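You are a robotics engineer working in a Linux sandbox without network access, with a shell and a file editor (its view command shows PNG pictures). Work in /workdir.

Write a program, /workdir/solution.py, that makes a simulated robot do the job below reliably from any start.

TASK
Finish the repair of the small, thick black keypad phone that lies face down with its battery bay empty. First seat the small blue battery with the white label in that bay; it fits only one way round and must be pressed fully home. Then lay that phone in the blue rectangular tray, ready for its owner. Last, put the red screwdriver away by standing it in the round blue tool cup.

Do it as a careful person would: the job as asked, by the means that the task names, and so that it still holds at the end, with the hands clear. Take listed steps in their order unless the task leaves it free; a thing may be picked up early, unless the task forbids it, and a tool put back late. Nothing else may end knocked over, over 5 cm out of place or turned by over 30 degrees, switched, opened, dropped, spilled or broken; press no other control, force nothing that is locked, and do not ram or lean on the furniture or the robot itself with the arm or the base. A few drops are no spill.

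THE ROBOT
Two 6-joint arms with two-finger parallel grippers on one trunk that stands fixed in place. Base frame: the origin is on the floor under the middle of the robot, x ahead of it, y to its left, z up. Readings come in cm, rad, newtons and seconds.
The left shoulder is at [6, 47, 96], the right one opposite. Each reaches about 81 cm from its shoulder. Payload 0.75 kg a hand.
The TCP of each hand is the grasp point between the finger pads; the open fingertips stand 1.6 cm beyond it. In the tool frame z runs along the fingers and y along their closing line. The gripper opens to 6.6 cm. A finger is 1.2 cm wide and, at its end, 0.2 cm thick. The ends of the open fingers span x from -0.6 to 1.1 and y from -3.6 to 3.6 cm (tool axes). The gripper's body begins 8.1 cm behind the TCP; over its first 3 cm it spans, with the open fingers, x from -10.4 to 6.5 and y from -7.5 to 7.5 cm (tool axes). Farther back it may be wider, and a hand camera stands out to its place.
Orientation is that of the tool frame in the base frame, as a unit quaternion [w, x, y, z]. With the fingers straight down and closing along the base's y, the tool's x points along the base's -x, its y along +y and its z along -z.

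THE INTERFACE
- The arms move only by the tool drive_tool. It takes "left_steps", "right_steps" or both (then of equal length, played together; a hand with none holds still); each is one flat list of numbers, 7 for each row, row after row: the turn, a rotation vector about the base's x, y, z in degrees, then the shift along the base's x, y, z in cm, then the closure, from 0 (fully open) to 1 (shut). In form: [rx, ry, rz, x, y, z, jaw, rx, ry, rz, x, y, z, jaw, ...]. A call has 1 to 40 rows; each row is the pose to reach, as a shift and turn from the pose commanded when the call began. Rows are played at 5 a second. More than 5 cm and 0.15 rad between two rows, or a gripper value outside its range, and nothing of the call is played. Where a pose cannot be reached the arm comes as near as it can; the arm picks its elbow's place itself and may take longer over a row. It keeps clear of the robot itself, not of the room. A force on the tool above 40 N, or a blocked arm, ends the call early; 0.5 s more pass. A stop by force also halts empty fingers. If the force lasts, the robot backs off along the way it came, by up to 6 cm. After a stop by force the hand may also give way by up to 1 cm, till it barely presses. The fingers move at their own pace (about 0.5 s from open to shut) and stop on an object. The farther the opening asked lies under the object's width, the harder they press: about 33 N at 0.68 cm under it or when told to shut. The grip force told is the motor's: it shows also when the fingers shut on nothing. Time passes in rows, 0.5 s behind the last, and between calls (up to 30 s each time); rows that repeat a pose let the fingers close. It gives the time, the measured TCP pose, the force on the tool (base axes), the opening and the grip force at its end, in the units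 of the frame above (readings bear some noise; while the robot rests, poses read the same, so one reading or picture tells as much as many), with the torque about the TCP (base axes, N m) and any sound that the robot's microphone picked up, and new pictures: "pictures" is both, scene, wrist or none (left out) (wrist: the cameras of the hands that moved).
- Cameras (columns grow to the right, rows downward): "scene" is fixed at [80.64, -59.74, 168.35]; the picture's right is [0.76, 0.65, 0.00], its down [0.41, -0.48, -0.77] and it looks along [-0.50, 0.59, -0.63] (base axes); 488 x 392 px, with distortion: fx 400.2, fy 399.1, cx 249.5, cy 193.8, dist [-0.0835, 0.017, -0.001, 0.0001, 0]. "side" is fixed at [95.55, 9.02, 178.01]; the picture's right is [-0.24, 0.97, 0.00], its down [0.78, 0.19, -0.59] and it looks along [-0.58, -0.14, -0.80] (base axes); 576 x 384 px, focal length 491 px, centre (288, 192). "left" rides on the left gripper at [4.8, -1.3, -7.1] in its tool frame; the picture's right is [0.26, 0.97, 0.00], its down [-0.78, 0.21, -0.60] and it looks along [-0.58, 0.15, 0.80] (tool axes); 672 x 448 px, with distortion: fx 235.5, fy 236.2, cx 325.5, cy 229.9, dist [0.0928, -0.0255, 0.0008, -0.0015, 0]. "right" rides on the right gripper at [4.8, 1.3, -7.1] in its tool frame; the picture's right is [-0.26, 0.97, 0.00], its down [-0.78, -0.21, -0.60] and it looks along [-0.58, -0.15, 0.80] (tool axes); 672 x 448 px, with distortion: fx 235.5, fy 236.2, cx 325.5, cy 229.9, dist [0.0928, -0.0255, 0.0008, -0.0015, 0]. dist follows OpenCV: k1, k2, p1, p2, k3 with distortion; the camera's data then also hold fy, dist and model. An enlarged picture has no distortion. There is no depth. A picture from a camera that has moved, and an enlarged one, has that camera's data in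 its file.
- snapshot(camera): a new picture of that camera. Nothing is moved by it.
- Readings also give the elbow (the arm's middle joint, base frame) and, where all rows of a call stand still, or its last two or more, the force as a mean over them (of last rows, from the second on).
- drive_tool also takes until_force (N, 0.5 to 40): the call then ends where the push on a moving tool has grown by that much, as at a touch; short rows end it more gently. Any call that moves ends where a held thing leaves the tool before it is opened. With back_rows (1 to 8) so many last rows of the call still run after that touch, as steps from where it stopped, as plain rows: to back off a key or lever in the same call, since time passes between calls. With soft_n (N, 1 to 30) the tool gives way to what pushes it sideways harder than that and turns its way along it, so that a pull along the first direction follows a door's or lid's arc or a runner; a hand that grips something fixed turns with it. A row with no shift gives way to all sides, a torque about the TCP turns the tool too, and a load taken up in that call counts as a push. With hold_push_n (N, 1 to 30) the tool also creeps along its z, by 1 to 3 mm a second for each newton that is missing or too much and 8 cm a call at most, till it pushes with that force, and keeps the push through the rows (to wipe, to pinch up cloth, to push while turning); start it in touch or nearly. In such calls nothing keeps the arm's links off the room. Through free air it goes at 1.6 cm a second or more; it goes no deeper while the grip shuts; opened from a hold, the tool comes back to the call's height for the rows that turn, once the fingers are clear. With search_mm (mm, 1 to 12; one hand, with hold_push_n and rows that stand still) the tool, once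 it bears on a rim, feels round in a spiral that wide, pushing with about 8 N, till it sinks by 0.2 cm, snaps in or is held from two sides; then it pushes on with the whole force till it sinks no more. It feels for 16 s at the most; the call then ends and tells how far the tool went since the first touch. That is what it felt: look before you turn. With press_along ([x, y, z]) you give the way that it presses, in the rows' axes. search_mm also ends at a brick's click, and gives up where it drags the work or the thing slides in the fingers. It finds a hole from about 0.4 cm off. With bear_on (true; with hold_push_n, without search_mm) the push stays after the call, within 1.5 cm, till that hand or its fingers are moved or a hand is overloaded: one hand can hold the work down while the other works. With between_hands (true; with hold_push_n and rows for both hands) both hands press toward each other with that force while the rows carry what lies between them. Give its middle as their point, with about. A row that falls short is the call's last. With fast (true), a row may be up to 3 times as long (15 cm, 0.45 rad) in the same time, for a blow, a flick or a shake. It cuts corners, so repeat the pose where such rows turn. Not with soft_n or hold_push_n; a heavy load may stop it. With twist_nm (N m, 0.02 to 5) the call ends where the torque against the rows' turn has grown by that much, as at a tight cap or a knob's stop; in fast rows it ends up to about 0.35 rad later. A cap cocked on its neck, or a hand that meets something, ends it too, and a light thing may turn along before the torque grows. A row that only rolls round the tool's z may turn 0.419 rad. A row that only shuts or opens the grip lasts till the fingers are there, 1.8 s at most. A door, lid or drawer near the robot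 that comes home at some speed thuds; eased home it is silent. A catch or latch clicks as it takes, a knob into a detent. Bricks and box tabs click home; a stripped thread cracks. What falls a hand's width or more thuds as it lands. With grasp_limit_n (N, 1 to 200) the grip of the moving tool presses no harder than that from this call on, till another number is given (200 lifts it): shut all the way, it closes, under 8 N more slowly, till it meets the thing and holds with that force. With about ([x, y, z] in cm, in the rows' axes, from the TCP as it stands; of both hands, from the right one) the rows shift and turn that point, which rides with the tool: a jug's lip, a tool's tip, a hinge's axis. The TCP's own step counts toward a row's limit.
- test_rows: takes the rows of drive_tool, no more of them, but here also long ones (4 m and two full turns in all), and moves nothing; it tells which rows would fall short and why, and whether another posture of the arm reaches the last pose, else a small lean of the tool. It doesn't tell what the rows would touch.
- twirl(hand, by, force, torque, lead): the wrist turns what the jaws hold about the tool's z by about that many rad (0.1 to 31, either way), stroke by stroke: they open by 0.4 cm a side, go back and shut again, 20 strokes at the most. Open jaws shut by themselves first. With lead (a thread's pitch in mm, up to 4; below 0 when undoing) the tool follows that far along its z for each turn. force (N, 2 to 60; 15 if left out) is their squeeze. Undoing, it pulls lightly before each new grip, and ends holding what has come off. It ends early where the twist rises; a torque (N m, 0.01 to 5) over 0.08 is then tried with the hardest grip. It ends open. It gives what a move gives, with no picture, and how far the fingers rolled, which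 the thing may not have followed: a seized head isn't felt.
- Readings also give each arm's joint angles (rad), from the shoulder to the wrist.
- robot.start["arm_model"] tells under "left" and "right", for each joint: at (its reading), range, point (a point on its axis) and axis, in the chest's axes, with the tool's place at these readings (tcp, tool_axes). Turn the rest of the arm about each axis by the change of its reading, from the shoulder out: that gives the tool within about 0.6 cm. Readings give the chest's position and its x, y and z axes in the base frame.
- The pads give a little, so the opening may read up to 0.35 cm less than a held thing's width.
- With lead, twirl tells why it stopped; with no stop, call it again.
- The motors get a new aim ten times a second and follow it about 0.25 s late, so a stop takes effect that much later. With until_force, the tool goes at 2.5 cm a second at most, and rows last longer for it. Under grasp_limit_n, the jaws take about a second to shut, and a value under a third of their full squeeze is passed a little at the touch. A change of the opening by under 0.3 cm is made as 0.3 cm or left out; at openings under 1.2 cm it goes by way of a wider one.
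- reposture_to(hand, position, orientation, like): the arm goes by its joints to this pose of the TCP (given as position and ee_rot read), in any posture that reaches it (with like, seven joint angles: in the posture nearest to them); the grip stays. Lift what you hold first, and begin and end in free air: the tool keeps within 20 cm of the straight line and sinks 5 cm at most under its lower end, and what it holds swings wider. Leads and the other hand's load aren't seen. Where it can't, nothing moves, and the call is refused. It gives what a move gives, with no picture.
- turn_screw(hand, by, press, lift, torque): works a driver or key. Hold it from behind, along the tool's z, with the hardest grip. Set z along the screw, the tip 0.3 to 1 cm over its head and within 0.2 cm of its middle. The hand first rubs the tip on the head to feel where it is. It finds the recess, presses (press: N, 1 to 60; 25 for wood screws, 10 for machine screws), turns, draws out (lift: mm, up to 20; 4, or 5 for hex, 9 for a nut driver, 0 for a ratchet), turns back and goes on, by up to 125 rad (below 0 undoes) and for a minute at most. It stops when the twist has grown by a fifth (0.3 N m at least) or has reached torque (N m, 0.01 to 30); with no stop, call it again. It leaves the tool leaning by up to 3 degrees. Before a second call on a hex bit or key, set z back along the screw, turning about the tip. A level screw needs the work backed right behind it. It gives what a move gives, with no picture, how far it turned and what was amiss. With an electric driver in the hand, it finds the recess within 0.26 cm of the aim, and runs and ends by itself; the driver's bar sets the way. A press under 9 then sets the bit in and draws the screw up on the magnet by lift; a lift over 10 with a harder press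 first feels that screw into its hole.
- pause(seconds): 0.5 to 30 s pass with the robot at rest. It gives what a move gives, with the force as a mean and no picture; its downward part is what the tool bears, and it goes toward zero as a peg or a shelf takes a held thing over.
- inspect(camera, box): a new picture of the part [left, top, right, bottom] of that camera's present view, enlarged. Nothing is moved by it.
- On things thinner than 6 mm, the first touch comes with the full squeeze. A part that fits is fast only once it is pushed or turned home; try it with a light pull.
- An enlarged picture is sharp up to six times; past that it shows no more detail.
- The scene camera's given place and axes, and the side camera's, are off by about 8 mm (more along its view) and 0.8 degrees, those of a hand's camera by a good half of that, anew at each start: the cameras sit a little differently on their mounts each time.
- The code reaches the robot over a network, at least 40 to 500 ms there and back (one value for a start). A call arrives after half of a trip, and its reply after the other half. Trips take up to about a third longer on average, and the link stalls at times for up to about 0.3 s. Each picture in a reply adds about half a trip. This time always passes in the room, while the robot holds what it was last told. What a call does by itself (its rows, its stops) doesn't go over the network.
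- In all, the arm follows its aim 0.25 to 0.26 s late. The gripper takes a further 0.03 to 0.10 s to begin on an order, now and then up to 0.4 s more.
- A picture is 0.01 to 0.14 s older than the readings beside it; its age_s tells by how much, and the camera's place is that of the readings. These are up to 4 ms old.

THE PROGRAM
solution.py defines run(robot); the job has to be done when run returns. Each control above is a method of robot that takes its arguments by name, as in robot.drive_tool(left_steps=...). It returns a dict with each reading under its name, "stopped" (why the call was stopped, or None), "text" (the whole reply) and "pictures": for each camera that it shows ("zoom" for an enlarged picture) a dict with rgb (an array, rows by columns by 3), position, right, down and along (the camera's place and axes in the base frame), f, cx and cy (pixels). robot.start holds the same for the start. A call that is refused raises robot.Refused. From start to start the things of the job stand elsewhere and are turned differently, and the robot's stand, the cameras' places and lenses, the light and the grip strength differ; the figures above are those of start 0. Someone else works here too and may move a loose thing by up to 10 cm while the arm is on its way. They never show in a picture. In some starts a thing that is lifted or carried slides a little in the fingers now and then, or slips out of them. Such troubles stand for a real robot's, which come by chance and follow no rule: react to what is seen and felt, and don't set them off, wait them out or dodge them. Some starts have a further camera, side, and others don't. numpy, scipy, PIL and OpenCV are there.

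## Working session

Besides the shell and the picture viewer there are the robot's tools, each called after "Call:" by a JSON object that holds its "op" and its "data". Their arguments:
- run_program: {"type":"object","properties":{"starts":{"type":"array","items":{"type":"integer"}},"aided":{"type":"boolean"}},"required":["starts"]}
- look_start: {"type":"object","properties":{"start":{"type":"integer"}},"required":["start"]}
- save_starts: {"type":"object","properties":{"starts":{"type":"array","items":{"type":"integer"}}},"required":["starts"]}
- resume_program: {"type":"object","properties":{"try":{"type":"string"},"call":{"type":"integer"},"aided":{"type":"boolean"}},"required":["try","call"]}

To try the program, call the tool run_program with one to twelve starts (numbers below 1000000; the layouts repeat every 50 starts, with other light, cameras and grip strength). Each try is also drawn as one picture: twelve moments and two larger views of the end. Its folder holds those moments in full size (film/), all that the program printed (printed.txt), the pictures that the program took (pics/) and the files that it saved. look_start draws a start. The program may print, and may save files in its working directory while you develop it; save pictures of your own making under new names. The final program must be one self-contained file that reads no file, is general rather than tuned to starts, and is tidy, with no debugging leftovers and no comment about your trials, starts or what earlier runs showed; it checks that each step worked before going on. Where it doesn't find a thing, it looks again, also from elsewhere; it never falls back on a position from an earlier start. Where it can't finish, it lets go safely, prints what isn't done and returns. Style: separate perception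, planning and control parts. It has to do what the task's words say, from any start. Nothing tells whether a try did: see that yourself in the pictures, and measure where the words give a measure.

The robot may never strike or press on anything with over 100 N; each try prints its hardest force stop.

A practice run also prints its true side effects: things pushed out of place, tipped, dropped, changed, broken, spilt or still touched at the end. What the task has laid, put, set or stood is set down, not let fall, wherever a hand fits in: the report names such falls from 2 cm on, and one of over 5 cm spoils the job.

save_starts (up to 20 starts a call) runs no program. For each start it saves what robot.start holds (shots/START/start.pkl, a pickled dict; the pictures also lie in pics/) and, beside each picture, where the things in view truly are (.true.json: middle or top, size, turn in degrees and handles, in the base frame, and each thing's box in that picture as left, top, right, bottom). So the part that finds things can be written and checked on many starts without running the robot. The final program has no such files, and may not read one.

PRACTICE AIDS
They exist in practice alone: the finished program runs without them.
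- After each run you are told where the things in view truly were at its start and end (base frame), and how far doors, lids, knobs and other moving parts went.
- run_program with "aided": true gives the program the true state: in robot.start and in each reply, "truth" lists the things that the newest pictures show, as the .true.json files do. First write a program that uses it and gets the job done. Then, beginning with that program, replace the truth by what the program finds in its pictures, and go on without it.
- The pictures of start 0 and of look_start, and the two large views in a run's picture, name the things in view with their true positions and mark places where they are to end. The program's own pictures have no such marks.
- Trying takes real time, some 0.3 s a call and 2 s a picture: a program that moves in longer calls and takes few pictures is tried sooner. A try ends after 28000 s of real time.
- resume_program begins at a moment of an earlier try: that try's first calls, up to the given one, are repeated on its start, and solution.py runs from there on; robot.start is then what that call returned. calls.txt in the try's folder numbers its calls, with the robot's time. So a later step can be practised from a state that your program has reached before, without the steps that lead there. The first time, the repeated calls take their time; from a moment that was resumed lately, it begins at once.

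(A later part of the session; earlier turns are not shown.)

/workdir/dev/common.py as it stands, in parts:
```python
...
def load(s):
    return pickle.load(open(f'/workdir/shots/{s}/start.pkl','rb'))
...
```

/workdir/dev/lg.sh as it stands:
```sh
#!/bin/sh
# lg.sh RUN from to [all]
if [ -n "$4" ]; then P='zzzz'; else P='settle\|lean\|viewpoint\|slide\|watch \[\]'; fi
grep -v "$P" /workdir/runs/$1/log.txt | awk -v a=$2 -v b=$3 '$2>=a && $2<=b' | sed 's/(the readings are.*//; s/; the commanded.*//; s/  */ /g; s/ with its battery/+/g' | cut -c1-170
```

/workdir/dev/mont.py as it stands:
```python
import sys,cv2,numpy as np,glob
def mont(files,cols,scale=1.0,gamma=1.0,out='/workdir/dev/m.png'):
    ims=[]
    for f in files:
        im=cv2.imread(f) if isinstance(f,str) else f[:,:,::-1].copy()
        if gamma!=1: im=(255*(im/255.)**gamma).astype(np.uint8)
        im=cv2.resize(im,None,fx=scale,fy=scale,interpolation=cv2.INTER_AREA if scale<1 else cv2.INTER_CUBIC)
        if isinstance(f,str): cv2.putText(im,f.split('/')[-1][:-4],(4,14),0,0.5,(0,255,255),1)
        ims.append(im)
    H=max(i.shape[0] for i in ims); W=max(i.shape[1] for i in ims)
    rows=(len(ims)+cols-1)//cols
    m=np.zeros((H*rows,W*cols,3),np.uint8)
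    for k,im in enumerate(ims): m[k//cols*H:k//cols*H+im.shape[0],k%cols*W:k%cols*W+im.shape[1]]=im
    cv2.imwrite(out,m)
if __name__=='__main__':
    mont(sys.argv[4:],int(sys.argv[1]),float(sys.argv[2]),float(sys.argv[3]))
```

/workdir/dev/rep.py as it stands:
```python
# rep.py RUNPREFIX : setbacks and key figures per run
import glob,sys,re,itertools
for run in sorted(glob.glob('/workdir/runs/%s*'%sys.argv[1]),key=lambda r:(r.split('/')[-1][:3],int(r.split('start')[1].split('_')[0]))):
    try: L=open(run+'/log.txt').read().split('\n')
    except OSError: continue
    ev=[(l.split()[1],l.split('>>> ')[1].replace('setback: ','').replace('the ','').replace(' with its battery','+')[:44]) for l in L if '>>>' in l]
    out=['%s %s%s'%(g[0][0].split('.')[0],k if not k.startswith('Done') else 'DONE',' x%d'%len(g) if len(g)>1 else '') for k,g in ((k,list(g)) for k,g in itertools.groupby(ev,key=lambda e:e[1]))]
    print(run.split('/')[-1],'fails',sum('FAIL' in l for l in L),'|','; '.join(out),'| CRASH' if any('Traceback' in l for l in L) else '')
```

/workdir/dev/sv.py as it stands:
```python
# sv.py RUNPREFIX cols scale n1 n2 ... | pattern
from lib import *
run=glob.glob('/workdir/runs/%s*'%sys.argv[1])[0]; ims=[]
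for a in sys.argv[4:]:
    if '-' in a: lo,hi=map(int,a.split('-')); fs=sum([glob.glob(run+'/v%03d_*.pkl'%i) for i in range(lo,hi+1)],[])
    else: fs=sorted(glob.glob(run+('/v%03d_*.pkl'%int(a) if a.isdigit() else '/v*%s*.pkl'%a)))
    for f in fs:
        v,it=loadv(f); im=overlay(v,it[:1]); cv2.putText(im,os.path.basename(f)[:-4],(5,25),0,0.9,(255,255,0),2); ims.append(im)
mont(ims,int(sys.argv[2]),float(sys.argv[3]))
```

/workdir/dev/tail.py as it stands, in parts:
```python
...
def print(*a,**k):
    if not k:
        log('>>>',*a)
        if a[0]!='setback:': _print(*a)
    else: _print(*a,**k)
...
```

Call:
{"op": "run_program", "data": {"starts": [101,113,103,105,106,107,108,110,111,114,116,117], "aided": true}}

```text
start 101: the program ran to its end; ended at 110 s after 66 calls; force stops 0; side effects: none; picture: runs/029_start101/film.png
truly, at the start (base frame, cm): keypad phone middle [42.2, -19.6, 90.7], turned 91.0 degrees; blue parts tray middle [42.1, 5.9, 91.7], turned -30.0 degrees; red screwdriver middle [43.9, -9.8, 90.5], turned 73.0 degrees; blue tool cup middle [66.1, -7.5, 94.3], turned -90.0 degrees; swivel cap middle [49.4, -11.5, 90.6], turned to -0.0 degrees (shut 0.0, open 360.0); blue battery middle [49.0, -33.0, 90.3], turned -90.0 degrees; phone battery middle [64.2, -22.1, 90.7], turned -36.0 degrees
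truly, at the end (base frame, cm): keypad phone middle [42.2, -19.6, 90.7], turned 91.0 degrees; blue parts tray middle [42.1, 5.9, 91.7], turned -30.0 degrees; red screwdriver middle [68.6, -7.4, 96.0], turned 90.0 degrees; blue tool cup middle [66.1, -7.5, 94.3], turned -90.0 degrees; blue battery middle [49.0, -33.0, 90.3], turned -90.0 degrees
truly, parts that move: swivel cap turns from 0 (shut) to 360 (open) degrees: -0 at the start, -0 to -0 on the way, -0 at the end; power button slides from 0 (shut) to 1 (open) mm: -0 at the start, -0 to -0 on the way, -0 at the end; swivel cap turns from 0 (shut) to 360 (open) degrees: -0 at the start, -1.4 to -0 on the way, -1.4 at the end; swivel cap turns from 0 (shut) to 360 (open) degrees: 0 at the start, 0 to 0 on the way, 0 at the end; tweezers leg turns from 0 (shut) to 3 (open) degrees: 3 at the start, 3 to 3 on the way, 3 at the end; left board screw turns from 0 (shut) to 1080 (open) degrees: 0 at the start, 0 to 0 on the way, 0 at the end; right board screw turns from 0 (shut) to 1080 (open) degrees: 0 at the start, 0 to 0 on the way, 0 at the end; SIM tray slides from 0 (shut) to 22 (open) mm: 0 at the start, 0 to 0 on the way, 0 at the end
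Done: the battery is home, the phone lies in the tray and the screwdriver stands in the cup.

start 113: the program ran to its end; ended at 104 s after 65 calls; force stops 0; side effects: none; picture: runs/029_start113/film.png
truly, at the start (base frame, cm): keypad phone middle [45.4, -4.4, 90.7], turned 101.0 degrees; blue parts tray middle [43.5, 28.8, 91.7], turned 5.0 degrees; red screwdriver middle [45.6, 18.6, 90.5], turned 88.0 degrees; blue tool cup middle [64.3, 8.3, 94.3], turned -91.0 degrees; swivel cap middle [51.4, 18.4, 90.6], turned to -0.0 degrees (shut 0.0, open 360.0); silver middle frame middle [59.6, 31.2, 90.3], turned -2.0 degrees; blue battery middle [49.0, -18.0, 90.3], turned -90.0 degrees
truly, at the end (base frame, cm): keypad phone middle [45.4, -4.4, 90.7], turned 101.0 degrees; blue parts tray middle [43.5, 28.8, 91.7], turned 5.0 degrees; red screwdriver middle [64.1, 8.6, 94.9], turned 63.0 degrees; blue tool cup middle [64.2, 8.3, 94.3], turned -91.0 degrees; blue battery middle [49.0, -18.0, 90.3], turned -90.0 degrees; silver middle frame middle [59.6, 31.2, 90.3], turned -2.0 degrees
truly, parts that move: swivel cap turns from 0 (shut) to 360 (open) degrees: -0 at the start, -0 to -0 on the way, -0 at the end; swivel cap turns from 0 (shut) to 360 (open) degrees: -0 at the start, -0 to -0 on the way, -0 at the end; tweezers leg turns from 0 (shut) to 3 (open) degrees: 3 at the start, 3 to 3 on the way, 3 at the end; swivel cap turns from 0 (shut) to 360 (open) degrees: 0 at the start, 0 to 0 on the way, 0 at the end; power button slides from 0 (shut) to 1 (open) mm: -0 at the start, -0 to -0 on the way, -0 at the end; left board screw turns from 0 (shut) to 1080 (open) degrees: 0 at the start, 0 to 0 on the way, 0 at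 the end; swivel cap turns from 0 (shut) to 360 (open) degrees: 0.3 at the start, 0.3 to 0.3 on the way, 0.3 at the end; swivel cap turns from 0 (shut) to 360 (open) degrees: 0.7 at the start, 0.7 to 0.7 on the way, 0.7 at the end
Done: the battery is home, the phone lies in the tray and the screwdriver stands in the cup.

start 103: the program ran to its end; ended at 104 s after 62 calls; force stops 0; side effects: none; picture: runs/029_start103/film.png
truly, at the start (base frame, cm): keypad phone middle [35.3, -1.0, 90.7], turned 8.0 degrees; blue parts tray middle [34.9, 29.6, 91.7], turned -36.0 degrees; red screwdriver middle [32.3, 8.8, 90.5], turned -93.0 degrees; blue tool cup middle [54.1, 18.9, 94.3], turned -80.0 degrees; swivel cap middle [26.5, 9.0, 90.6], turned to -0.0 degrees (shut 0.0, open 360.0); silver middle frame middle [54.6, 36.2, 90.3], turned -2.0 degrees; torch box lid middle [67.6, -41.6, 95.3], turned to -0.0 degrees (shut 0.0, open 105.0); old screen middle [61.1, -31.5, 90.1], turned -91.0 degrees; white glue tube middle [62.0, -31.1, 91.4], turned -78.0 degrees; head torch middle [67.5, -41.8, 92.3], turned -84.0 degrees; blue battery middle [44.0, -13.0, 90.3], turned -90.0 degrees
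truly, at the end (base frame, cm): keypad phone middle [35.3, -1.0, 90.7], turned 8.0 degrees; blue parts tray middle [34.9, 29.6, 91.7], turned -36.0 degrees; red screwdriver middle [54.0, 16.4, 96.0], turned 6.0 degrees; blue tool cup middle [54.1, 18.9, 94.3], turned -79.0 degrees; silver middle frame middle [54.6, 36.2, 90.3], turned -2.0 degrees; swivel cap middle [53.9, 15.3, 101.7], turned to 2.2 degrees (shut 0.0, open 360.0); blue battery middle [44.0, -13.0, 90.3], turned -90.0 degrees; old screen middle [61.1, -31.5, 90.1], turned -91.0 degrees; white glue tube middle [62.0, -31.1, 91.4], turned -78.0 degrees
truly, parts that move: swivel cap turns from 0 (shut) to 360 (open) degrees: -0 at the start, -0 to 2.2 on the way, 2.2 at the end; torch box lid turns from 0 (shut) to 105 (open) degrees: -0 at the start, -0 to -0 on the way, -0 at the end; swivel cap turns from 0 (shut) to 360 (open) degrees: -0 at the start, -0 to -0 on the way, -0 at the end; tweezers leg turns from 0 (shut) to 3 (open) degrees: 3 at the start, 3 to 3 on the way, 3 at the end; swivel cap turns from 0 (shut) to 360 (open) degrees: 0 at the start, 0 to 0 on the way, 0 at the end; power button slides from 0 (shut) to 1 (open) mm: -0 at the start, -0 to -0 on the way, -0 at the end; swivel cap turns from 0 (shut) to 360 (open) degrees: 1.7 at the start, 1.7 to 1.7 on the way, 1.7 at the end; swivel cap turns from 0 (shut) to 360 (open) degrees: 1.7 at the start, 1.7 to 1.7 on the way, 1.7 at the end
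Done: the battery is home, the phone lies in the tray and the screwdriver stands in the cup.

start 105: the program ran to its end; ended at 222 s after 109 calls; force stops 0; side effects: none; picture: runs/029_start105/film.png
truly, at the start (base frame, cm): keypad phone middle [32.6, -3.9, 90.7], turned -38.0 degrees; blue parts tray middle [36.9, 24.8, 91.7], turned -129.0 degrees; red screwdriver middle [47.0, 6.9, 90.5], turned -168.0 degrees; blue tool cup middle [64.3, 8.4, 94.3], turned -86.0 degrees; blue battery middle [44.0, -18.0, 90.3], turned -90.0 degrees; swivel cap middle [45.8, 12.6, 90.6], turned to -0.0 degrees (shut 0.0, open 360.0); phone battery middle [59.2, -7.1, 90.7], turned -36.0 degrees; opened phone middle [59.9, -6.1, 90.8], turned -36.0 degrees; red work mat top [61.3, -17.3, 90.3], turned -90.0 degrees; silver middle frame middle [54.6, 31.2, 90.3], turned -2.0 degrees
truly, at the end (base frame, cm): keypad phone middle [32.6, -3.9, 90.7], turned -38.0 degrees; blue parts tray middle [36.9, 24.8, 91.7], turned -129.0 degrees; red screwdriver middle [62.3, 8.1, 95.7], turned 108.0 degrees; blue tool cup middle [64.3, 8.4, 94.3], turned -86.0 degrees; blue battery middle [44.0, -18.0, 90.3], turned -90.0 degrees; silver middle frame middle [54.6, 31.2, 90.3], turned -2.0 degrees; old screen middle [61.1, -36.5, 90.1], turned -91.0 degrees; white glue tube middle [62.0, -36.2, 91.4], turned -78.0 degrees; plum 6.5 inch screen guard middle [60.0, -26.4, 90.0], turned -77.0 degrees
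truly, parts that move: swivel cap turns from 0 (shut) to 360 (open) degrees: -0 at the start, -0 to -0 on the way, -0 at the end; swivel cap turns from 0 (shut) to 360 (open) degrees: -0 at the start, -0 to -0 on the way, -0 at the end; tweezers leg turns from 0 (shut) to 3 (open) degrees: 3 at the start, 3 to 3 on the way, 3 at the end; swivel cap turns from 0 (shut) to 360 (open) degrees: 0 at the start, 0 to 0 on the way, 0 at the end; power button slides from 0 (shut) to 1 (open) mm: -0 at the start, -0 to -0 on the way, -0 at the end; left board screw turns from 0 (shut) to 1080 (open) degrees: 0 at the start, 0 to 0 on the way, 0 at the end; swivel cap turns from 0 (shut) to 360 (open) degrees: 0.2 at the start, 0.2 to 0.2 on the way, 0.2 at the end; swivel cap turns from 0 (shut) to 360 (open) degrees: 59.9 at the start, 59.9 to 60.1 on the way, 60.1 at the end
Done: the battery is home, the phone lies in the tray and the screwdriver stands in the cup.

start 106: the program ran to its end; ended at 96 s after 58 calls; force stops 0; side effects: none; picture: runs/029_start106/film.png
truly, at the start (base frame, cm): keypad phone middle [48.4, 3.0, 90.7], turned 2.0 degrees; blue parts tray middle [37.8, 19.6, 91.7], turned 157.0 degrees; red screwdriver middle [37.3, 7.8, 90.5], turned 110.0 degrees; blue tool cup middle [66.1, 12.5, 94.3], turned -90.0 degrees; swivel cap middle [42.7, 9.8, 90.6], turned to -0.0 degrees (shut 0.0, open 360.0)
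truly, at the end (base frame, cm): keypad phone middle [48.4, 3.0, 90.7], turned 2.0 degrees; blue parts tray middle [37.7, 20.4, 91.7], turned 155.0 degrees; red screwdriver middle [65.8, 12.4, 94.9], turned -157.0 degrees; blue tool cup middle [66.1, 12.5, 94.3], turned -90.0 degrees; silver middle frame middle [59.6, 36.2, 90.3], turned -2.0 degrees; blue battery middle [49.0, -13.0, 90.3], turned -90.0 degrees
truly, parts that move: swivel cap turns from 0 (shut) to 360 (open) degrees: -0 at the start, -0 to -0 on the way, -0 at the end; swivel cap turns from 0 (shut) to 360 (open) degrees: -0 at the start, -0 to -0 on the way, -0 at the end; tweezers leg turns from 0 (shut) to 3 (open) degrees: 3 at the start, 3 to 3 on the way, 3 at the end; swivel cap turns from 0 (shut) to 360 (open) degrees: 0 at the start, 0 to 0 on the way, 0 at the end; left board screw turns from 0 (shut) to 1080 (open) degrees: 0 at the start, 0 to 0 on the way, 0 at the end; right board screw turns from 0 (shut) to 1080 (open) degrees: 0 at the start, 0 to 0 on the way, 0 at the end; SIM tray slides from 0 (shut) to 22 (open) mm: 0 at the start, 0 to 0 on the way, 0 at the end; power button slides from 0 (shut) to 1 (open) mm: -0 at the start, -0 to -0 on the way, -0 at the end
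Done: the battery is home, the phone lies in the tray and the screwdriver stands in the cup.

start 107: the program ran to its end; ended at 106 s after 69 calls; force stops 0; side effects: none; picture: runs/029_start107/film.png
truly, at the start (base frame, cm): keypad phone middle [37.0, -6.8, 90.7], turned -124.0 degrees; blue parts tray middle [31.9, 16.0, 91.7], turned 64.0 degrees; red screwdriver middle [45.8, 7.6, 90.5], turned -164.0 degrees; blue tool cup middle [53.8, 12.2, 94.3], turned 17.0 degrees; swivel cap middle [44.2, 13.1, 90.6], turned to -0.0 degrees (shut 0.0, open 360.0); blue battery middle [44.0, -18.0, 90.3], turned -90.0 degrees; old screen middle [61.1, -36.5, 90.1], turned -91.0 degrees; white glue tube middle [62.0, -36.1, 91.4], turned -78.0 degrees; torch box lid middle [67.6, -46.6, 95.3], turned to -0.0 degrees (shut 0.0, open 105.0); head torch middle [67.5, -46.8, 92.3], turned -84.0 degrees; silver middle frame middle [54.6, 31.2, 90.3], turned -2.0 degrees; plum 6.5 inch screen guard middle [60.0, -26.4, 90.0], turned -77.0 degrees; clear torch box middle [67.6, -46.7, 92.3], turned -84.0 degrees
truly, at the end (base frame, cm): keypad phone middle [37.0, -6.8, 90.7], turned -124.0 degrees; blue parts tray middle [37.3, 19.8, 91.7], turned 65.0 degrees; red screwdriver middle [55.8, 13.2, 95.8], turned 115.0 degrees; blue tool cup middle [53.8, 12.2, 94.3], turned 17.0 degrees; blue battery middle [44.0, -18.0, 90.3], turned -90.0 degrees; silver middle frame middle [54.6, 31.2, 90.3], turned -2.0 degrees; power button middle [38.0, -10.6, 90.7], slid to -0.0 (shut 0.0, open 0.1); old screen middle [61.1, -36.5, 90.1], turned -91.0 degrees; white glue tube middle [62.0, -36.1, 91.4], turned -78.0 degrees; swivel cap middle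 [57.4, 13.7, 101.3], turned to 1.4 degrees (shut 0.0, open 360.0); plum 6.5 inch screen guard middle [60.0, -26.4, 90.0], turned -77.0 degrees
truly, parts that move: swivel cap turns from 0 (shut) to 360 (open) degrees: -0 at the start, -0 to 1.4 on the way, 1.4 at the end; torch box lid turns from 0 (shut) to 105 (open) degrees: -0 at the start, -0 to -0 on the way, -0 at the end; power button slides from 0 (shut) to 1 (open) mm: -0 at the start, -0 to -0 on the way, -0 at the end; swivel cap turns from 0 (shut) to 360 (open) degrees: -0 at the start, -0 to -0 on the way, -0 at the end; left board screw turns from 0 (shut) to 1080 (open) degrees: 0 at the start, 0 to 0 on the way, 0 at the end; tweezers leg turns from 0 (shut) to 3 (open) degrees: 3 at the start, 3 to 3 on the way, 3 at the end; swivel cap turns from 0 (shut) to 360 (open) degrees: 0 at the start, 0 to 0 on the way, 0 at the end; swivel cap turns from 0 (shut) to 360 (open) degrees: 1.7 at the start, 1.7 to 1.7 on the way, 1.7 at the end
Done: the battery is home, the phone lies in the tray and the screwdriver stands in the cup.

start 108: the program ran to its end; ended at 148 s after 100 calls; force stops 0; side effects: none; picture: runs/029_start108/film.png
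truly, at the start (base frame, cm): keypad phone middle [34.3, -3.2, 90.7], turned -123.0 degrees; blue parts tray middle [36.2, 23.6, 91.7], turned -30.0 degrees; red screwdriver middle [50.3, 7.6, 90.5], turned -101.0 degrees; blue tool cup middle [61.1, 7.5, 94.3], turned -90.0 degrees; swivel cap middle [44.7, 8.7, 90.6], turned to -0.0 degrees (shut 0.0, open 360.0); blue battery middle [44.0, -18.0, 90.3], turned -90.0 degrees; silver middle frame middle [54.6, 31.2, 90.3], turned -2.0 degrees; phone battery middle [59.2, -7.1, 90.7], turned -36.0 degrees; opened phone middle [59.9, -6.1, 90.8], turned -36.0 degrees; red work mat top [61.3, -17.3, 90.3], turned -90.0 degrees; red peel tab middle [65.7, 27.2, 90.9], turned -161.0 degrees; tweezers leg middle [66.7, 14.1, 90.4], turned to 3.0 degrees (shut 0.0, open 3.0); plum 6.5 inch screen guard middle [60.0, -26.4, 90.0], turned -77.0 degrees
truly, at the end (base frame, cm): keypad phone middle [34.3, -3.2, 90.7], turned -123.0 degrees; blue parts tray middle [39.2, 17.8, 91.7], turned -33.0 degrees; red screwdriver middle [62.2, 5.7, 95.8], turned 64.0 degrees; blue tool cup middle [61.1, 7.5, 94.3], turned -90.0 degrees; blue battery middle [44.0, -18.0, 90.3], turned -90.0 degrees; silver middle frame middle [54.6, 31.2, 90.3], turned -2.0 degrees; power button middle [35.4, -7.0, 90.7], slid to -0.0 (shut 0.0, open 0.1); old screen middle [61.1, -36.5, 90.1], turned -91.0 degrees; white glue tube middle [62.0, -36.2, 91.4], turned -78.0 degrees; plum 6.5 inch screen guard middle [60.0, -26.4, 90.0], turned -77.0 degrees
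truly, parts that move: swivel cap turns from 0 (shut) to 360 (open) degrees: -0 at the start, -0 to -0 on the way, -0 at the end; tweezers leg turns from 0 (shut) to 3 (open) degrees: 3 at the start, 3 to 3 on the way, 3 at the end; swivel cap turns from 0 (shut) to 360 (open) degrees: -0 at the start, -0 to -0 on the way, -0 at the end; swivel cap turns from 0 (shut) to 360 (open) degrees: 0 at the start, 0 to 0 on the way, 0 at the end; power button slides from 0 (shut) to 1 (open) mm: -0 at the start, -0 to -0 on the way, -0 at the end; left board screw turns from 0 (shut) to 1080 (open) degrees: 0 at the start, 0 to 0 on the way, 0 at the end; swivel cap turns from 0 (shut) to 360 (open) degrees: -0.1 at the start, -0.1 to -0.1 on the way, -0.1 at the end; swivel cap turns from 0 (shut) to 360 (open) degrees: -0 at the start, -0.5 to -0 on the way, -0.5 at the end
Done: the battery is home, the phone lies in the tray and the screwdriver stands in the cup.

start 110: the program ran to its end; ended at 113 s after 58 calls; force stops 0; side effects: none; picture: runs/029_start110/film.png
truly, at the start (base frame, cm): keypad phone middle [38.2, -12.7, 90.7], turned -131.0 degrees; blue parts tray middle [34.8, 22.5, 91.7], turned -30.0 degrees; red screwdriver middle [42.0, 0.3, 90.5], turned 164.0 degrees; blue tool cup middle [58.2, 8.5, 94.3], turned -96.0 degrees; swivel cap middle [43.6, 5.8, 90.6], turned to -0.0 degrees (shut 0.0, open 360.0); blue battery middle [49.0, -18.0, 90.3], turned -90.0 degrees
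truly, at the end (base frame, cm): keypad phone middle [38.2, -12.7, 90.7], turned -131.0 degrees; blue parts tray middle [34.8, 22.5, 91.7], turned -30.0 degrees; red screwdriver middle [60.4, 7.7, 95.9], turned 76.0 degrees; blue tool cup middle [58.2, 8.5, 94.3], turned -96.0 degrees; blue battery middle [49.0, -18.0, 90.3], turned -90.0 degrees; silver middle frame middle [59.6, 31.2, 90.3], turned -2.0 degrees
truly, parts that move: swivel cap turns from 0 (shut) to 360 (open) degrees: -0 at the start, -0 to -0 on the way, -0 at the end; power button slides from 0 (shut) to 1 (open) mm: -0 at the start, -0 to -0 on the way, -0 at the end; swivel cap turns from 0 (shut) to 360 (open) degrees: -0 at the start, -0 to -0 on the way, -0 at the end; tweezers leg turns from 0 (shut) to 3 (open) degrees: 3 at the start, 3 to 3 on the way, 3 at the end; swivel cap turns from 0 (shut) to 360 (open) degrees: 0 at the start, 0 to 0 on the way, 0 at the end; right board screw turns from 0 (shut) to 1080 (open) degrees: 0 at the start, 0 to 0 on the way, 0 at the end; swivel cap turns from 0 (shut) to 360 (open) degrees: -1.1 at the start, -1.1 to -1.1 on the way, -1.1 at the end; swivel cap turns from 0 (shut) to 360 (open) degrees: -1.1 at the start, -1.1 to -1.1 on the way, -1.1 at the end
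Done: the battery is home, the phone lies in the tray and the screwdriver stands in the cup.

start 111: the program ran to its end; ended at 97 s after 61 calls; force stops 0; side effects: none; picture: runs/029_start111/film.png
truly, at the start (base frame, cm): keypad phone middle [32.0, -6.4, 90.7], turned -127.0 degrees; blue parts tray middle [39.6, 23.4, 91.7], turned -20.0 degrees; red screwdriver middle [38.2, 4.3, 90.5], turned 105.0 degrees; blue tool cup middle [53.6, 12.3, 94.3], turned -38.0 degrees; swivel cap middle [43.7, 5.8, 90.6], turned to -0.0 degrees (shut 0.0, open 360.0); silver middle frame middle [54.6, 31.2, 90.3], turned -2.0 degrees; blue battery middle [44.0, -18.0, 90.3], turned -90.0 degrees; old screen middle [61.1, -36.5, 90.1], turned -91.0 degrees; white glue tube middle [62.0, -36.1, 91.4], turned -78.0 degrees; torch box lid middle [67.6, -46.6, 95.3], turned to -0.0 degrees (shut 0.0, open 105.0); head torch middle [67.5, -46.8, 92.3], turned -84.0 degrees; plum 6.5 inch screen guard middle [60.0, -26.4, 90.0], turned -77.0 degrees; clear torch box middle [67.6, -46.7, 92.3], turned -84.0 degrees; red peel tab middle [65.7, 27.2, 90.9], turned -161.0 degrees
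truly, at the end (base frame, cm): keypad phone middle [32.0, -6.4, 90.7], turned -127.0 degrees; blue parts tray middle [39.6, 23.4, 91.7], turned -20.0 degrees; red screwdriver middle [56.0, 12.8, 95.9], turned 123.0 degrees; blue tool cup middle [53.6, 12.3, 94.3], turned -38.0 degrees; blue battery middle [44.0, -18.0, 90.3], turned -90.0 degrees; power button middle [32.8, -10.3, 90.7], slid to -0.0 (shut 0.0, open 0.1); silver middle frame middle [54.6, 31.2, 90.3], turned -2.0 degrees; old screen middle [61.1, -36.5, 90.1], turned -91.0 degrees; white glue tube middle [62.0, -36.1, 91.4], turned -78.0 degrees; plum 6.5 inch screen guard middle [60.0, -26.4, 90.0], turned -77.0 degrees; swivel cap middle [57.3, 12.8, 101.5], turned to 1.9 degrees (shut 0.0, open 360.0)
truly, parts that move: swivel cap turns from 0 (shut) to 360 (open) degrees: -0 at the start, -0 to 1.9 on the way, 1.9 at the end; torch box lid turns from 0 (shut) to 105 (open) degrees: -0 at the start, -0 to -0 on the way, -0 at the end; swivel cap turns from 0 (shut) to 360 (open) degrees: -0 at the start, -0 to 1.5 on the way, 1.5 at the end; tweezers leg turns from 0 (shut) to 3 (open) degrees: 3 at the start, 3 to 3 on the way, 3 at the end; swivel cap turns from 0 (shut) to 360 (open) degrees: 0 at the start, 0 to 0 on the way, 0 at the end; power button slides from 0 (shut) to 1 (open) mm: -0 at the start, -0 to -0 on the way, -0 at the end; swivel cap turns from 0 (shut) to 360 (open) degrees: 1.5 at the start, 1.5 to 1.5 on the way, 1.5 at the end; swivel cap turns from 0 (shut) to 360 (open) degrees: 1.5 at the start, 1.5 to 1.5 on the way, 1.5 at the end
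Done: the battery is home, the phone lies in the tray and the screwdriver stands in the cup.

start 114: the program ran to its end; ended at 106 s after 54 calls; force stops 0; side effects: none; picture: runs/029_start114/film.png
truly, at the start (base frame, cm): keypad phone middle [40.8, -5.5, 90.7], turned 101.0 degrees; blue parts tray middle [32.9, 17.1, 91.7], turned 52.0 degrees; red screwdriver middle [44.2, 3.3, 90.5], turned -93.0 degrees; blue tool cup middle [61.1, 7.5, 94.3], turned -90.0 degrees; swivel cap middle [38.4, 3.5, 90.6], turned to -0.0 degrees (shut 0.0, open 360.0); blue battery middle [44.0, -18.0, 90.3], turned -90.0 degrees; phone battery middle [59.2, -7.1, 90.7], turned -36.0 degrees; silver middle frame middle [54.6, 31.2, 90.3], turned -2.0 degrees; opened phone middle [59.9, -6.1, 90.8], turned -36.0 degrees; red work mat top [61.3, -17.3, 90.3], turned -90.0 degrees
truly, at the end (base frame, cm): keypad phone middle [40.8, -5.5, 90.7], turned 101.0 degrees; blue parts tray middle [32.9, 17.1, 91.7], turned 52.0 degrees; red screwdriver middle [62.3, 5.2, 96.0], turned 36.0 degrees; blue tool cup middle [61.1, 7.5, 94.3], turned -90.0 degrees; blue battery middle [44.0, -18.0, 90.3], turned -90.0 degrees; silver middle frame middle [54.6, 31.2, 90.3], turned -2.0 degrees; old screen middle [61.1, -36.5, 90.1], turned -91.0 degrees; white glue tube middle [62.0, -36.1, 91.4], turned -78.0 degrees; plum 6.5 inch screen guard middle [60.0, -26.4, 90.0], turned -77.0 degrees
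truly, parts that move: swivel cap turns from 0 (shut) to 360 (open) degrees: -0 at the start, -0 to -0 on the way, -0 at the end; swivel cap turns from 0 (shut) to 360 (open) degrees: -0 at the start, -0 to -0 on the way, -0 at the end; power button slides from 0 (shut) to 1 (open) mm: -0 at the start, -0 to -0 on the way, -0 at the end; tweezers leg turns from 0 (shut) to 3 (open) degrees: 3 at the start, 3 to 3 on the way, 3 at the end; swivel cap turns from 0 (shut) to 360 (open) degrees: 0 at the start, 0 to 0 on the way, 0 at the end; left board screw turns from 0 (shut) to 1080 (open) degrees: 0 at the start, 0 to 0 on the way, 0 at the end; swivel cap turns from 0 (shut) to 360 (open) degrees: -0.6 at the start, -0.6 to -0.6 on the way, -0.6 at the end; swivel cap turns from 0 (shut) to 360 (open) degrees: -1.1 at the start, -1.1 to -1.1 on the way, -1.1 at the end
Done: the battery is home, the phone lies in the tray and the screwdriver stands in the cup.

start 116: the program ran to its end; ended at 104 s after 57 calls; force stops 0; side effects: none; picture: runs/029_start116/film.png
truly, at the start (base frame, cm): keypad phone middle [31.8, -6.1, 90.7], turned -39.0 degrees; blue parts tray middle [38.2, 16.6, 91.7], turned -165.0 degrees; red screwdriver middle [39.7, 5.1, 90.5], turned -96.0 degrees; blue tool cup middle [53.6, 10.0, 94.3], turned 93.0 degrees; swivel cap middle [33.9, 5.7, 90.6], turned to -0.0 degrees (shut 0.0, open 360.0); blue battery middle [44.0, -18.0, 90.3], turned -90.0 degrees; phone battery middle [59.2, -7.1, 90.7], turned -36.0 degrees; opened phone middle [59.9, -6.1, 90.8], turned -36.0 degrees; red work mat top [61.3, -17.3, 90.3], turned -90.0 degrees; silver middle frame middle [54.6, 31.2, 90.3], turned -2.0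 degrees
truly, at the end (base frame, cm): keypad phone middle [31.8, -6.1, 90.7], turned -39.0 degrees; blue parts tray middle [38.2, 16.6, 91.7], turned -165.0 degrees; red screwdriver middle [53.4, 7.4, 96.0], turned 11.0 degrees; blue tool cup middle [53.6, 10.0, 94.3], turned 93.0 degrees; blue battery middle [44.0, -18.0, 90.3], turned -90.0 degrees; silver middle frame middle [54.6, 31.2, 90.3], turned -2.0 degrees; old screen middle [61.1, -36.5, 90.1], turned -91.0 degrees; white glue tube middle [62.0, -36.2, 91.4], turned -78.0 degrees; plum 6.5 inch screen guard middle [60.0, -26.4, 90.0], turned -77.0 degrees
truly, parts that move: swivel cap turns from 0 (shut) to 360 (open) degrees: -0 at the start, -0 to 2.6 on the way, 2.6 at the end; swivel cap turns from 0 (shut) to 360 (open) degrees: -0 at the start, -0 to -0 on the way, -0 at the end; tweezers leg turns from 0 (shut) to 3 (open) degrees: 3 at the start, 3 to 3 on the way, 3 at the end; swivel cap turns from 0 (shut) to 360 (open) degrees: 0 at the start, 0 to 0 on the way, 0 at the end; power button slides from 0 (shut) to 1 (open) mm: -0 at the start, -0 to -0 on the way, -0 at the end; left board screw turns from 0 (shut) to 1080 (open) degrees: 0 at the start, 0 to 0 on the way, 0 at the end; swivel cap turns from 0 (shut) to 360 (open) degrees: 2.6 at the start, 2.6 to 2.6 on the way, 2.6 at the end; swivel cap turns from 0 (shut) to 360 (open) degrees: 2.6 at the start, 2.6 to 2.6 on the way, 2.6 at the end
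Done: the battery is home, the phone lies in the tray and the screwdriver stands in the cup.

start 117: the program ran to its end; ended at 131 s after 82 calls; force stops 0; side effects: none; picture: runs/029_start117/film.png
truly, at the start (base frame, cm): keypad phone middle [42.9, -2.1, 90.7], turned 54.0 degrees; blue parts tray middle [34.8, 25.0, 91.7], turned -151.0 degrees; red screwdriver middle [38.9, 7.1, 90.5], turned 73.0 degrees; blue tool cup middle [61.1, 7.5, 94.3], turned -90.0 degrees; swivel cap middle [44.4, 5.4, 90.6], turned to -0.0 degrees (shut 0.0, open 360.0); silver middle frame middle [54.6, 31.2, 90.3], turned -2.0 degrees; blue battery middle [44.0, -18.0, 90.3], turned -90.0 degrees; old screen middle [61.1, -36.5, 90.1], turned -91.0 degrees; white glue tube middle [62.0, -36.1, 91.4], turned -78.0 degrees; torch box lid middle [67.6, -46.6, 95.3], turned to -0.0 degrees (shut 0.0, open 105.0); head torch middle [67.5, -46.8, 92.3], turned -84.0 degrees; plum 6.5 inch screen guard middle [60.0, -26.4, 90.0], turned -77.0 degrees; clear torch box middle [67.6, -46.7, 92.3], turned -84.0 degrees
truly, at the end (base frame, cm): keypad phone middle [42.9, -2.1, 90.7], turned 54.0 degrees; blue parts tray middle [34.8, 25.0, 91.7], turned -151.0 degrees; red screwdriver middle [63.1, 6.8, 95.8], turned 59.0 degrees; blue tool cup middle [61.1, 7.5, 94.3], turned -90.0 degrees; blue battery middle [44.0, -18.0, 90.3], turned -90.0 degrees; silver middle frame middle [54.6, 31.2, 90.3], turned -2.0 degrees; old screen middle [61.1, -36.5, 90.1], turned -91.0 degrees; white glue tube middle [62.0, -36.1, 91.4], turned -78.0 degrees; plum 6.5 inch screen guard middle [60.0, -26.4, 90.0], turned -77.0 degrees
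truly, parts that move: swivel cap turns from 0 (shut) to 360 (open) degrees: -0 at the start, -0 to -0 on the way, -0 at the end; torch box lid turns from 0 (shut) to 105 (open) degrees: -0 at the start, -0 to -0 on the way, -0 at the end; power button slides from 0 (shut) to 1 (open) mm: -0 at the start, -0 to -0 on the way, -0 at the end; swivel cap turns from 0 (shut) to 360 (open) degrees: -0 at the start, -1.7 to -0 on the way, -1.7 at the end; tweezers leg turns from 0 (shut) to 3 (open) degrees: 3 at the start, 3 to 3 on the way, 3 at the end; swivel cap turns from 0 (shut) to 360 (open) degrees: 0 at the start, 0 to 0 on the way, 0 at the end; left board screw turns from 0 (shut) to 1080 (open) degrees: 0 at the start, 0 to 0 on the way, 0 at the end; right board screw turns from 0 (shut) to 1080 (open) degrees: 0 at the start, 0 to 0 on the way, 0 at the end
Done: the battery is home, the phone lies in the tray and the screwdriver stands in the cup.
```

```bash
cd /workdir/dev; python rep.py 029; for d in ../runs/029_*; do echo $d; grep ' SD ' $d/log.txt | cut -c11- | grep -v 'SD open'; done
```

```text
029_start101 fails 1 | 109 DONE 
029_start103 fails 3 | 24 screwdriver has moved; 103 DONE 
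029_start105 fails 1 | 53 screwdriver slipped out of fingers; 220 DONE 
029_start106 fails 1 | 95 DONE 
029_start107 fails 1 | 25 tray has moved; 105 DONE 
029_start108 fails 7 | 33 tray has moved; 59 screwdriver slipped out of fingers; 147 DONE 
029_start110 fails 0 | 111 DONE 
029_start111 fails 3 | 26 screwdriver has moved; 96 DONE 
029_start113 fails 3 | 102 DONE 
029_start114 fails 1 | 104 DONE 
029_start116 fails 0 | 103 DONE 
029_start117 fails 1 | 130 DONE 
../runs/029_start101
 SD meant tip [ 0.66 -0.11  0.9 ] lean 8 rim [ 1.69 -0.32]
 SD down tip [ 1.46 -0.21  1.22] foot 1.3 lean 5 rim [ 2.06 -0.38] cup [66.1, -7.5] 0
 SD back tip [ 1.53 -0.14  0.9 ] foot 0.8 lean 11 rim [ 2.89 -0.81] cup [66.1, -7.5] 0
../runs/029_start103
 SD meant tip [ 0.67 -0.11  0.98] lean 8 rim [ 1.71 -0.11]
 SD down tip [ 1.64 -0.2   0.81] foot 0.9 lean 4 rim [ 2.17 -0.23] cup [54.1, 18.9] 0
 SD back tip [ 1.52 -0.1   0.89] foot 0.8 lean 11 rim [ 2.98 -0.32] cup [54.1, 18.9] 0
../runs/029_start105
 SD meant tip [-0.78 -0.01  0.9 ] lean 8 rim [-1.83 -0.02]
 SD down tip [-0.21 -0.12  0.88] foot 0.8 lean 10 rim [-1.54 -0.28] cup [64.3, 8.4] 0
 SD back tip [-0.32 -0.13  0.79] foot 0.7 lean 19 rim [-2.97 -0.48] cup [64.3, 8.4] 0
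../runs/029_start106
 SD meant tip [ 0.62 -0.07  1.11] lean 8 rim [ 1.62 -0.05]
 SD down tip [-0.1   1.59  0.82] foot 0.8 lean 5 rim [0.57 1.48] cup [66.1, 12.5] 0
 SD back tip [-1.82  2.76  0.86] foot 0.6 lean 39 rim [ 1.1  -2.74] cup [66.1, 12.5] 0
../runs/029_start107
 SD meant tip [0.64 0.2  1.6 ] lean 8 rim [1.59 0.42]
 SD down tip [0.58 0.27 1.45] foot 1.4 lean 8 rim [1.52 0.37] cup [53.8, 12.2] 0
 SD back tip [0.7  0.36 0.82] foot 0.8 lean 17 rim [3.04 0.37] cup [53.8, 12.2] 0
../runs/029_start108
 SD meant tip [ 0.67 -0.07  1.19] lean 8 rim [ 1.66 -0.07]
 SD down tip [0.51 0.66 0.85] foot 0.8 lean 8 rim [1.52 0.49] cup [61.1, 7.5] 0
 SD back tip [0.48 0.57 0.9 ] foot 0.7 lean 20 rim [ 3.03 -0.39] cup [61.1, 7.5] 0
../runs/029_start110
 SD meant tip [ 0.63 -0.08  1.06] lean 8 rim [ 1.67 -0.06]
 SD down tip [ 1.06 -0.3   0.94] foot 0.9 lean 7 rim [ 2.02 -0.37] cup [58.2, 8.5] 0
 SD back tip [ 0.96 -0.34  0.88] foot 0.8 lean 15 rim [ 3.04 -0.31] cup [58.2, 8.5] 0
../runs/029_start111
 SD meant tip [0.75 0.13 1.07] lean 8 rim [1.76 0.12]
 SD down tip [1.24 0.39 1.12] foot 1.1 lean 5 rim [1.88 0.27] cup [53.6, 12.3] 0
 SD back tip [1.3  0.27 0.83] foot 0.7 lean 13 rim [ 3.06 -0.05] cup [53.6, 12.3] 0
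../runs/029_start113
 SD meant tip [-0.69 -0.04  1.84] lean 8 rim [-1.65 -0.03]
 SD down tip [0.22 0.78 1.89] foot 1.9 lean 11 rim [-1.06  0.74] cup [64.3, 8.3] 0
 SD back tip [3.08 1.   0.85] foot 0.5 lean 39 rim [-2.97 -0.33] cup [64.2, 8.3] 0
../runs/029_start114
 SD meant tip [0.63 0.04 0.95] lean 8 rim [1.72 0.05]
 SD down tip [ 1.5  -0.11  1.23] foot 1.2 lean 6 rim [ 2.24 -0.2 ] cup [61.1, 7.5] 0
 SD back tip [ 1.67 -0.13  0.89] foot 0.8 lean 11 rim [ 2.99 -0.65] cup [61.1, 7.5] 0
../runs/029_start116
 SD meant tip [ 0.72 -0.01  1.07] lean 8 rim [ 1.72 -0.  ]
 SD down tip [ 1.61 -0.43  0.82] foot 0.9 lean 5 rim [ 2.27 -0.52] cup [53.6, 10.0] 0
 SD back tip [ 1.77 -0.35  0.86] foot 0.8 lean 9 rim [ 2.94 -0.65] cup [53.6, 10.0] 0
../runs/029_start117
 SD meant tip [ 0.72 -0.08  1.1 ] lean 8 rim [ 1.72 -0.06]
 SD down tip [0.54 0.19 0.93] foot 0.9 lean 6 rim [1.37 0.08] cup [61.1, 7.5] 0
 SD back tip [0.62 0.31 0.86] foot 0.8 lean 18 rim [ 2.93 -0.66] cup [61.1, 7.5] 0
```

```bash
cd /workdir/dev; ./lg.sh 029_start106 10 112 all | cut -c1-150; grep FAIL ../runs/029_*/log.txt | cut -c9-100
```

```text
 3 11.3 travel right [ 25. -40.87 113. ] err [ 0. -0.04 0.06] 0.4 q [ 0.31 -0.3 1.61 -0.01 1.83 0.32]
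 3 11.3 settle [0. 0. 0.] 0.0 h 21.44
 4 11.3 fingers 0.84 [-0.55 0.49 0.18 -0.1 -0.05 0.16]
 6 11.3 v001_Batter doubt 2.0 sup 1.00 seen 1.00 delta [-0.61 -0.22 -0.61 -2. -0.25 0.52] TRUE err (-0.8 1.6 0.2) foot 90.0
 7 11.3 v002_Phone doubt 2.0 sup 1.00 seen 1.00 delta [ 0.22 0.08 -0.05 -0.2 1.04 3.37] TRUE err (-0.6 0.7 0.5) foot 90.0
 8 11.3 v003_Tray doubt 2.0 sup 0.86 seen 1.00 delta [ 0.87 -1.07 -0.84 -0.67 -0.84 -0.22] TRUE err (-1.3 2.8 0.4) foot 90.0
 9 11.3 v004_Tray doubt 2.0 sup 0.86 seen 1.00 delta [ 1.59 0.57 -1.23 1.02 0.06 68.54] TRUE err (-1.3 2.8 0.4) foot 90.0
 10 11.3 v005_Cup doubt 2.0 sup 0.94 seen 1.00 delta [ 0.01 0.47 -0.37 -0.37 0.01 -3.17] TRUE err (-0.8 2.1 88.3) foot 90.0
 11 11.3 v006_Screwd doubt 2.0 sup 0.91 seen 1.00 delta [-0.36 0.07 0.35 0.99 0.1 -0.23] TRUE err (-0.8 0.9 3.7) foot 89.9
 11 11.3 PLAN screwdriver left cost 3.9 y -3.8 tilt -6 roll 0 cam +1 goal tilt 76
 12 17.9 viewpoint ['screwdr'] [0. 0. 5.71]
 13 26.0 travel left [40.59 10.37 97.36] err [-0.02 0.24 0.2 ] 0.4 q [-0.77 0.76 0.84 -0.09 1.58 -1.19]
 14 26.0 v007_Screwd doubt 2.2218522568431167 sup 0.91 seen 1.00 delta [ 0.02 -1.16 -0.19 -0.32 -0.05 -7.89] TRUE err (0.3 1.3 -4.2) foot 89.9
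 14 26.0 lean left [-0.17 0.28 7.89] dz 0.17
 15 26.0 v008_Tray doubt 3.08880635583927 sup 0.89 seen 0.67 delta [ 0.47 0.24 0.63 -3.45 -0.66 3.22] TRUE err (0.0 1.0 3.6) foot 90.0
 17 26.0 v009_Cup doubt 2.0 sup 1.00 seen 1.00 delta [-0.02 0.09 -0.09 -0.49 -0.06 -1.22] TRUE err (-0.8 2.1 82.2) foot 90.0
 17 26.0 watch []
 19 26.0 v010_Tray doubt 2.0 sup 0.83 seen 0.71 delta [ 0.07 -0.06 -0.06 0.03 -0.07 0.04] TRUE err (-1.1 2.4 -0.1) foot 90.0
 19 26.0 watch []
 19 26.0 PLAN screwdriver left cost 4.0 y -3.8 tilt -6 roll 0 cam +1 goal tilt 76
 20 29.8 viewpoint ['screwdr'] [ 0. -1.34 1.5 ]
 21 31.7 travel left [41.84 9.1 93.15] err [ 0.11 -0.28 0.68] 1.1 q [-0.78 0.86 0.8 -0.09 1.52 -1.06]
 22 31.7 v011_Screwd doubt 0.8 sup 0.99 seen 1.00 delta [-0.25 0.21 -0.04 -1.41 -0.07 -0.36] TRUE err (0.4 0.6 3.4) foot 89.9
 22 31.7 lean left [-0.71 1.58 8.25] dz 0.11
 23 31.7 v012_Tray_FAIL doubt 1.1214393620882837
 25 35.9 slide [-0.14 0.2 -1.16] 1.3
 26 37.6 slide [-0.11 0.1 -0.13] 0.3
 26 37.6 settle [-0.11 0.1 -0.13] 0.3 h 1.41
 27 39.4 slide [ 0.08 -0.12 0.62] 0.7
 28 40.8 slide [-0. -0.01 0.08] 0.3
 28 40.8 settle [-0. -0.01 0.08] 0.3 h 0.12
 29 42.0 GRIP 0.69
 30 43.9 slide [-0.13 0.14 -0.71] 1.0
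 31 45.4 slide [ 0.07 -0.05 -0.05] 0.3
 32 45.4 v013_held sup 0.89 seen 0.89 delta [-0.13 -0.09 0.11 1.32 -0.03 0.47]
 32 45.4 PLAN screwdriver left cost 2.3 y -3.8 tilt -4 roll -0 cam +1 goal tilt 78
 32 45.4 viewpoint ['cup'] [-15.31 -12.25 2. ]
 34 57.9 travel left [ 52.1 1.24 103.13] err [ 0.23 -0.21 0.3 ] 2.3 q [-1. 0.79 1.13 1.64 0.77 -1.82]
 35 57.9 v014_Cup doubt 4.227596945387675 sup 0.80 seen 1.00 delta [-1.51 1.51 2.37 2.25 1.3 4.3 ] TRUE err (-1.0 2.5 92.6) foot 90.0
 35 57.9 lean left [-3.04 0.43 8.23] dz -2.02
 36 57.9 v015_held sup 0.88 seen 0.89 delta [-0.02 0.07 -0.02 -0.77 -0.03 -0.15]
 36 57.9 PLAN screwdriver left cost 1.9 y -3.8 tilt -5 roll -0 cam +1 goal tilt 77
 36 57.9 viewpoint ['cup'] [-8.89 -8.89 2. ]
 37 62.7 travel left [ 57.36 5.76 103.21] err [ 0.02 -0.18 -0.84] 0.3 q [-0.87 0.77 1.1 1.57 0.68 -1.7 ]
 38 62.7 v016_Cup doubt 3.1858470715336833 sup 0.91 seen 0.67 delta [ 1.1 -0.09 -0.64 3.5 -2.93 0.34] TRUE err (0.4 2.0 88.6) foot 90.0
 38 62.7 lean left [-6.24 3.7 8.21] dz -0.40
 39 62.7 v017_held sup 0.88 seen 0.89 delta [ 0.05 0.1 0.03 0.3 -0.03 -0.16]
 39 62.7 PLAN screwdriver left cost 2.0 y -3.9 tilt -5 roll -0 cam +1 goal tilt 77
 40 69.4 travel left [ 66.66 13.67 109.8 ] err [0.26 0.08 0.35] 0.8 q [-0.63 0.78 0.92 1.44 0.46 -1.4 ]
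 42 69.4 v018_Cup doubt 2.0 sup 1.00 seen 0.92 delta [ 0.01 0.02 -0.01 -0.1 -0.04 6.52] TRUE err (-0.8 2.0 109.2) foot 90.0
 42 69.4 watch []
 43 69.4 v019_held sup 0.90 seen 0.89 delta [ 0.01 -0.01 0.08 0.67 -0.02 0.03]
 43 69.4 settle [0.23 0.09 0.37] 1.0 h 10.39
 44 73.5 slide [-0.25 0.02 0.34] 0.1
 45 75.8 slide [-0.11 -0.06 0.21] 0.4
 45 75.8 settle [-0.11 -0.06 0.21] 0.4 h 1.04
 45 75.8 SD meant tip [ 0.62 -0.07 1.11] lean 8 rim [ 1.62 -0.05]
 47 75.8 SD down tip [-0.1 1.59 0.82] foot 0.8 lean 5 rim [0.57 1.48] cup [66.1, 12.5] 0
 48 77.5 LET GO
 51 79.2 SD open tip [-1.82 2.76 0.86] foot 0.6 lean 39 rim [ 1.1 -2.74] cup [66.1, 12.5] 0
 52 86.2 slide [ 0.15 -0.12 -0.62] 0.5
 54 86.2 SD back tip [-1.82 2.76 0.86] foot 0.6 lean 39 rim [ 1.1 -2.74] cup [66.1, 12.5] 0
 55 95.3 travel left [ 25. 40.91 113. ] err [ 0.31 -0.06 1.5 ] 1.1 q [-0.44 -0.29 1.54 0.14 1.87 -0.27]
 57 95.3 v020_Cup doubt 2.0 sup 0.97 seen 1.00 delta [ -0.01 0. -0.04 -0.93 -0.06 -12.13] TRUE err (-0.8 2.2 71.9) foot 90.0
 58 95.3 v021_red red 3.17
 58 95.3 >>> Done: the battery is home, the phone lies in the tray and the screwdriver stands in the cup.
029_start101/log.txt:  7   10.0 v002_Phone_FAIL doubt 2.0
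029_start103/log.txt: 11   10.2 v006_Screwd_FAIL doubt 2.0
029_start103/log.txt: 14   24.4 v007_Screwd_FAIL doubt 2.0
029_start103/log.txt: 29   37.8 v015_Phone_FAIL doubt 0.9458204970335538
029_start105/log.txt: 80  168.2 v022_Cup_FAIL doubt 4.488298803731085
029_start106/log.txt: 23   31.7 v012_Tray_FAIL doubt 1.1214393620882837
029_start107/log.txt: 28   41.6 v013_Tray_FAIL doubt 2.0
029_start108/log.txt: 11   16.2 v006_Screwd_FAIL doubt 2.0
029_start108/log.txt: 17   33.5 v009_Cup_FAIL doubt 2.7886534962174983
029_start108/log.txt: 26   39.7 v014_Cup_FAIL doubt 2.7473892680421717
029_start108/log.txt: 35   45.5 v019_Cup_FAIL doubt 0.9633526063242641
029_start108/log.txt: 51   66.5 v022_Cup_FAIL doubt 2.5957167930056864
029_start108/log.txt: 55   71.0 v024_Cup_FAIL doubt 2.760142848149262
029_start108/log.txt: 64   76.8 v029_Cup_FAIL doubt 0.9792358401904608
029_start111/log.txt: 10   10.5 v005_Screwd_FAIL doubt 2.0
029_start111/log.txt: 11   10.5 v006_Screwd_FAIL doubt 2.0
029_start111/log.txt: 16   26.7 v008_Screwd_FAIL doubt 2.0
029_start113/log.txt:  7   10.8 v002_Phone_FAIL doubt 2.0
029_start113/log.txt:  8   10.8 v003_Phone_FAIL doubt 2.0
029_start113/log.txt: 11   10.8 v006_Screwd_FAIL doubt 2.0
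029_start114/log.txt: 11   16.5 v006_Screwd_FAIL doubt 2.0
029_start117/log.txt: 64  104.7 v022_Cup_FAIL doubt 2.0
```

```bash
cd /workdir/dev; cat > t_tr.py <<'E'
from lib import *
run=glob.glob('/workdir/runs/%s*'%sys.argv[1])[0]; last=None
for f in sorted(glob.glob(run+'/v*.pkl')):
    t=pickle.load(open(f,'rb'))[3].get(sys.argv[2])
    s=t and (t['centre'],t['yaw'],t['tilt'])
    if s!=last: print(os.path.basename(f),s)
    last=s
E
python t_tr.py 029_start106 'blue parts tray'; ls ../runs/029_start106/film; python sv.py 029_start106 3 0.6 8 10 11 12 13 18
```

```text
v001_Batter.pkl ([37.8, 19.6, 91.7], 157.0, 0)
v011_Screwd.pkl ([37.7, 20.0, 91.7], 155.0, 0)
v013_held.pkl ([37.7, 20.4, 91.7], 155.0, 0)
00_0s.png
01_8s.png
02_26s.png
03_32s.png
04_44s.png
05_56s.png
06_69s.png
07_76s.png
08_79s.png
09_86s.png
10_95s.png
11_96s.png
```

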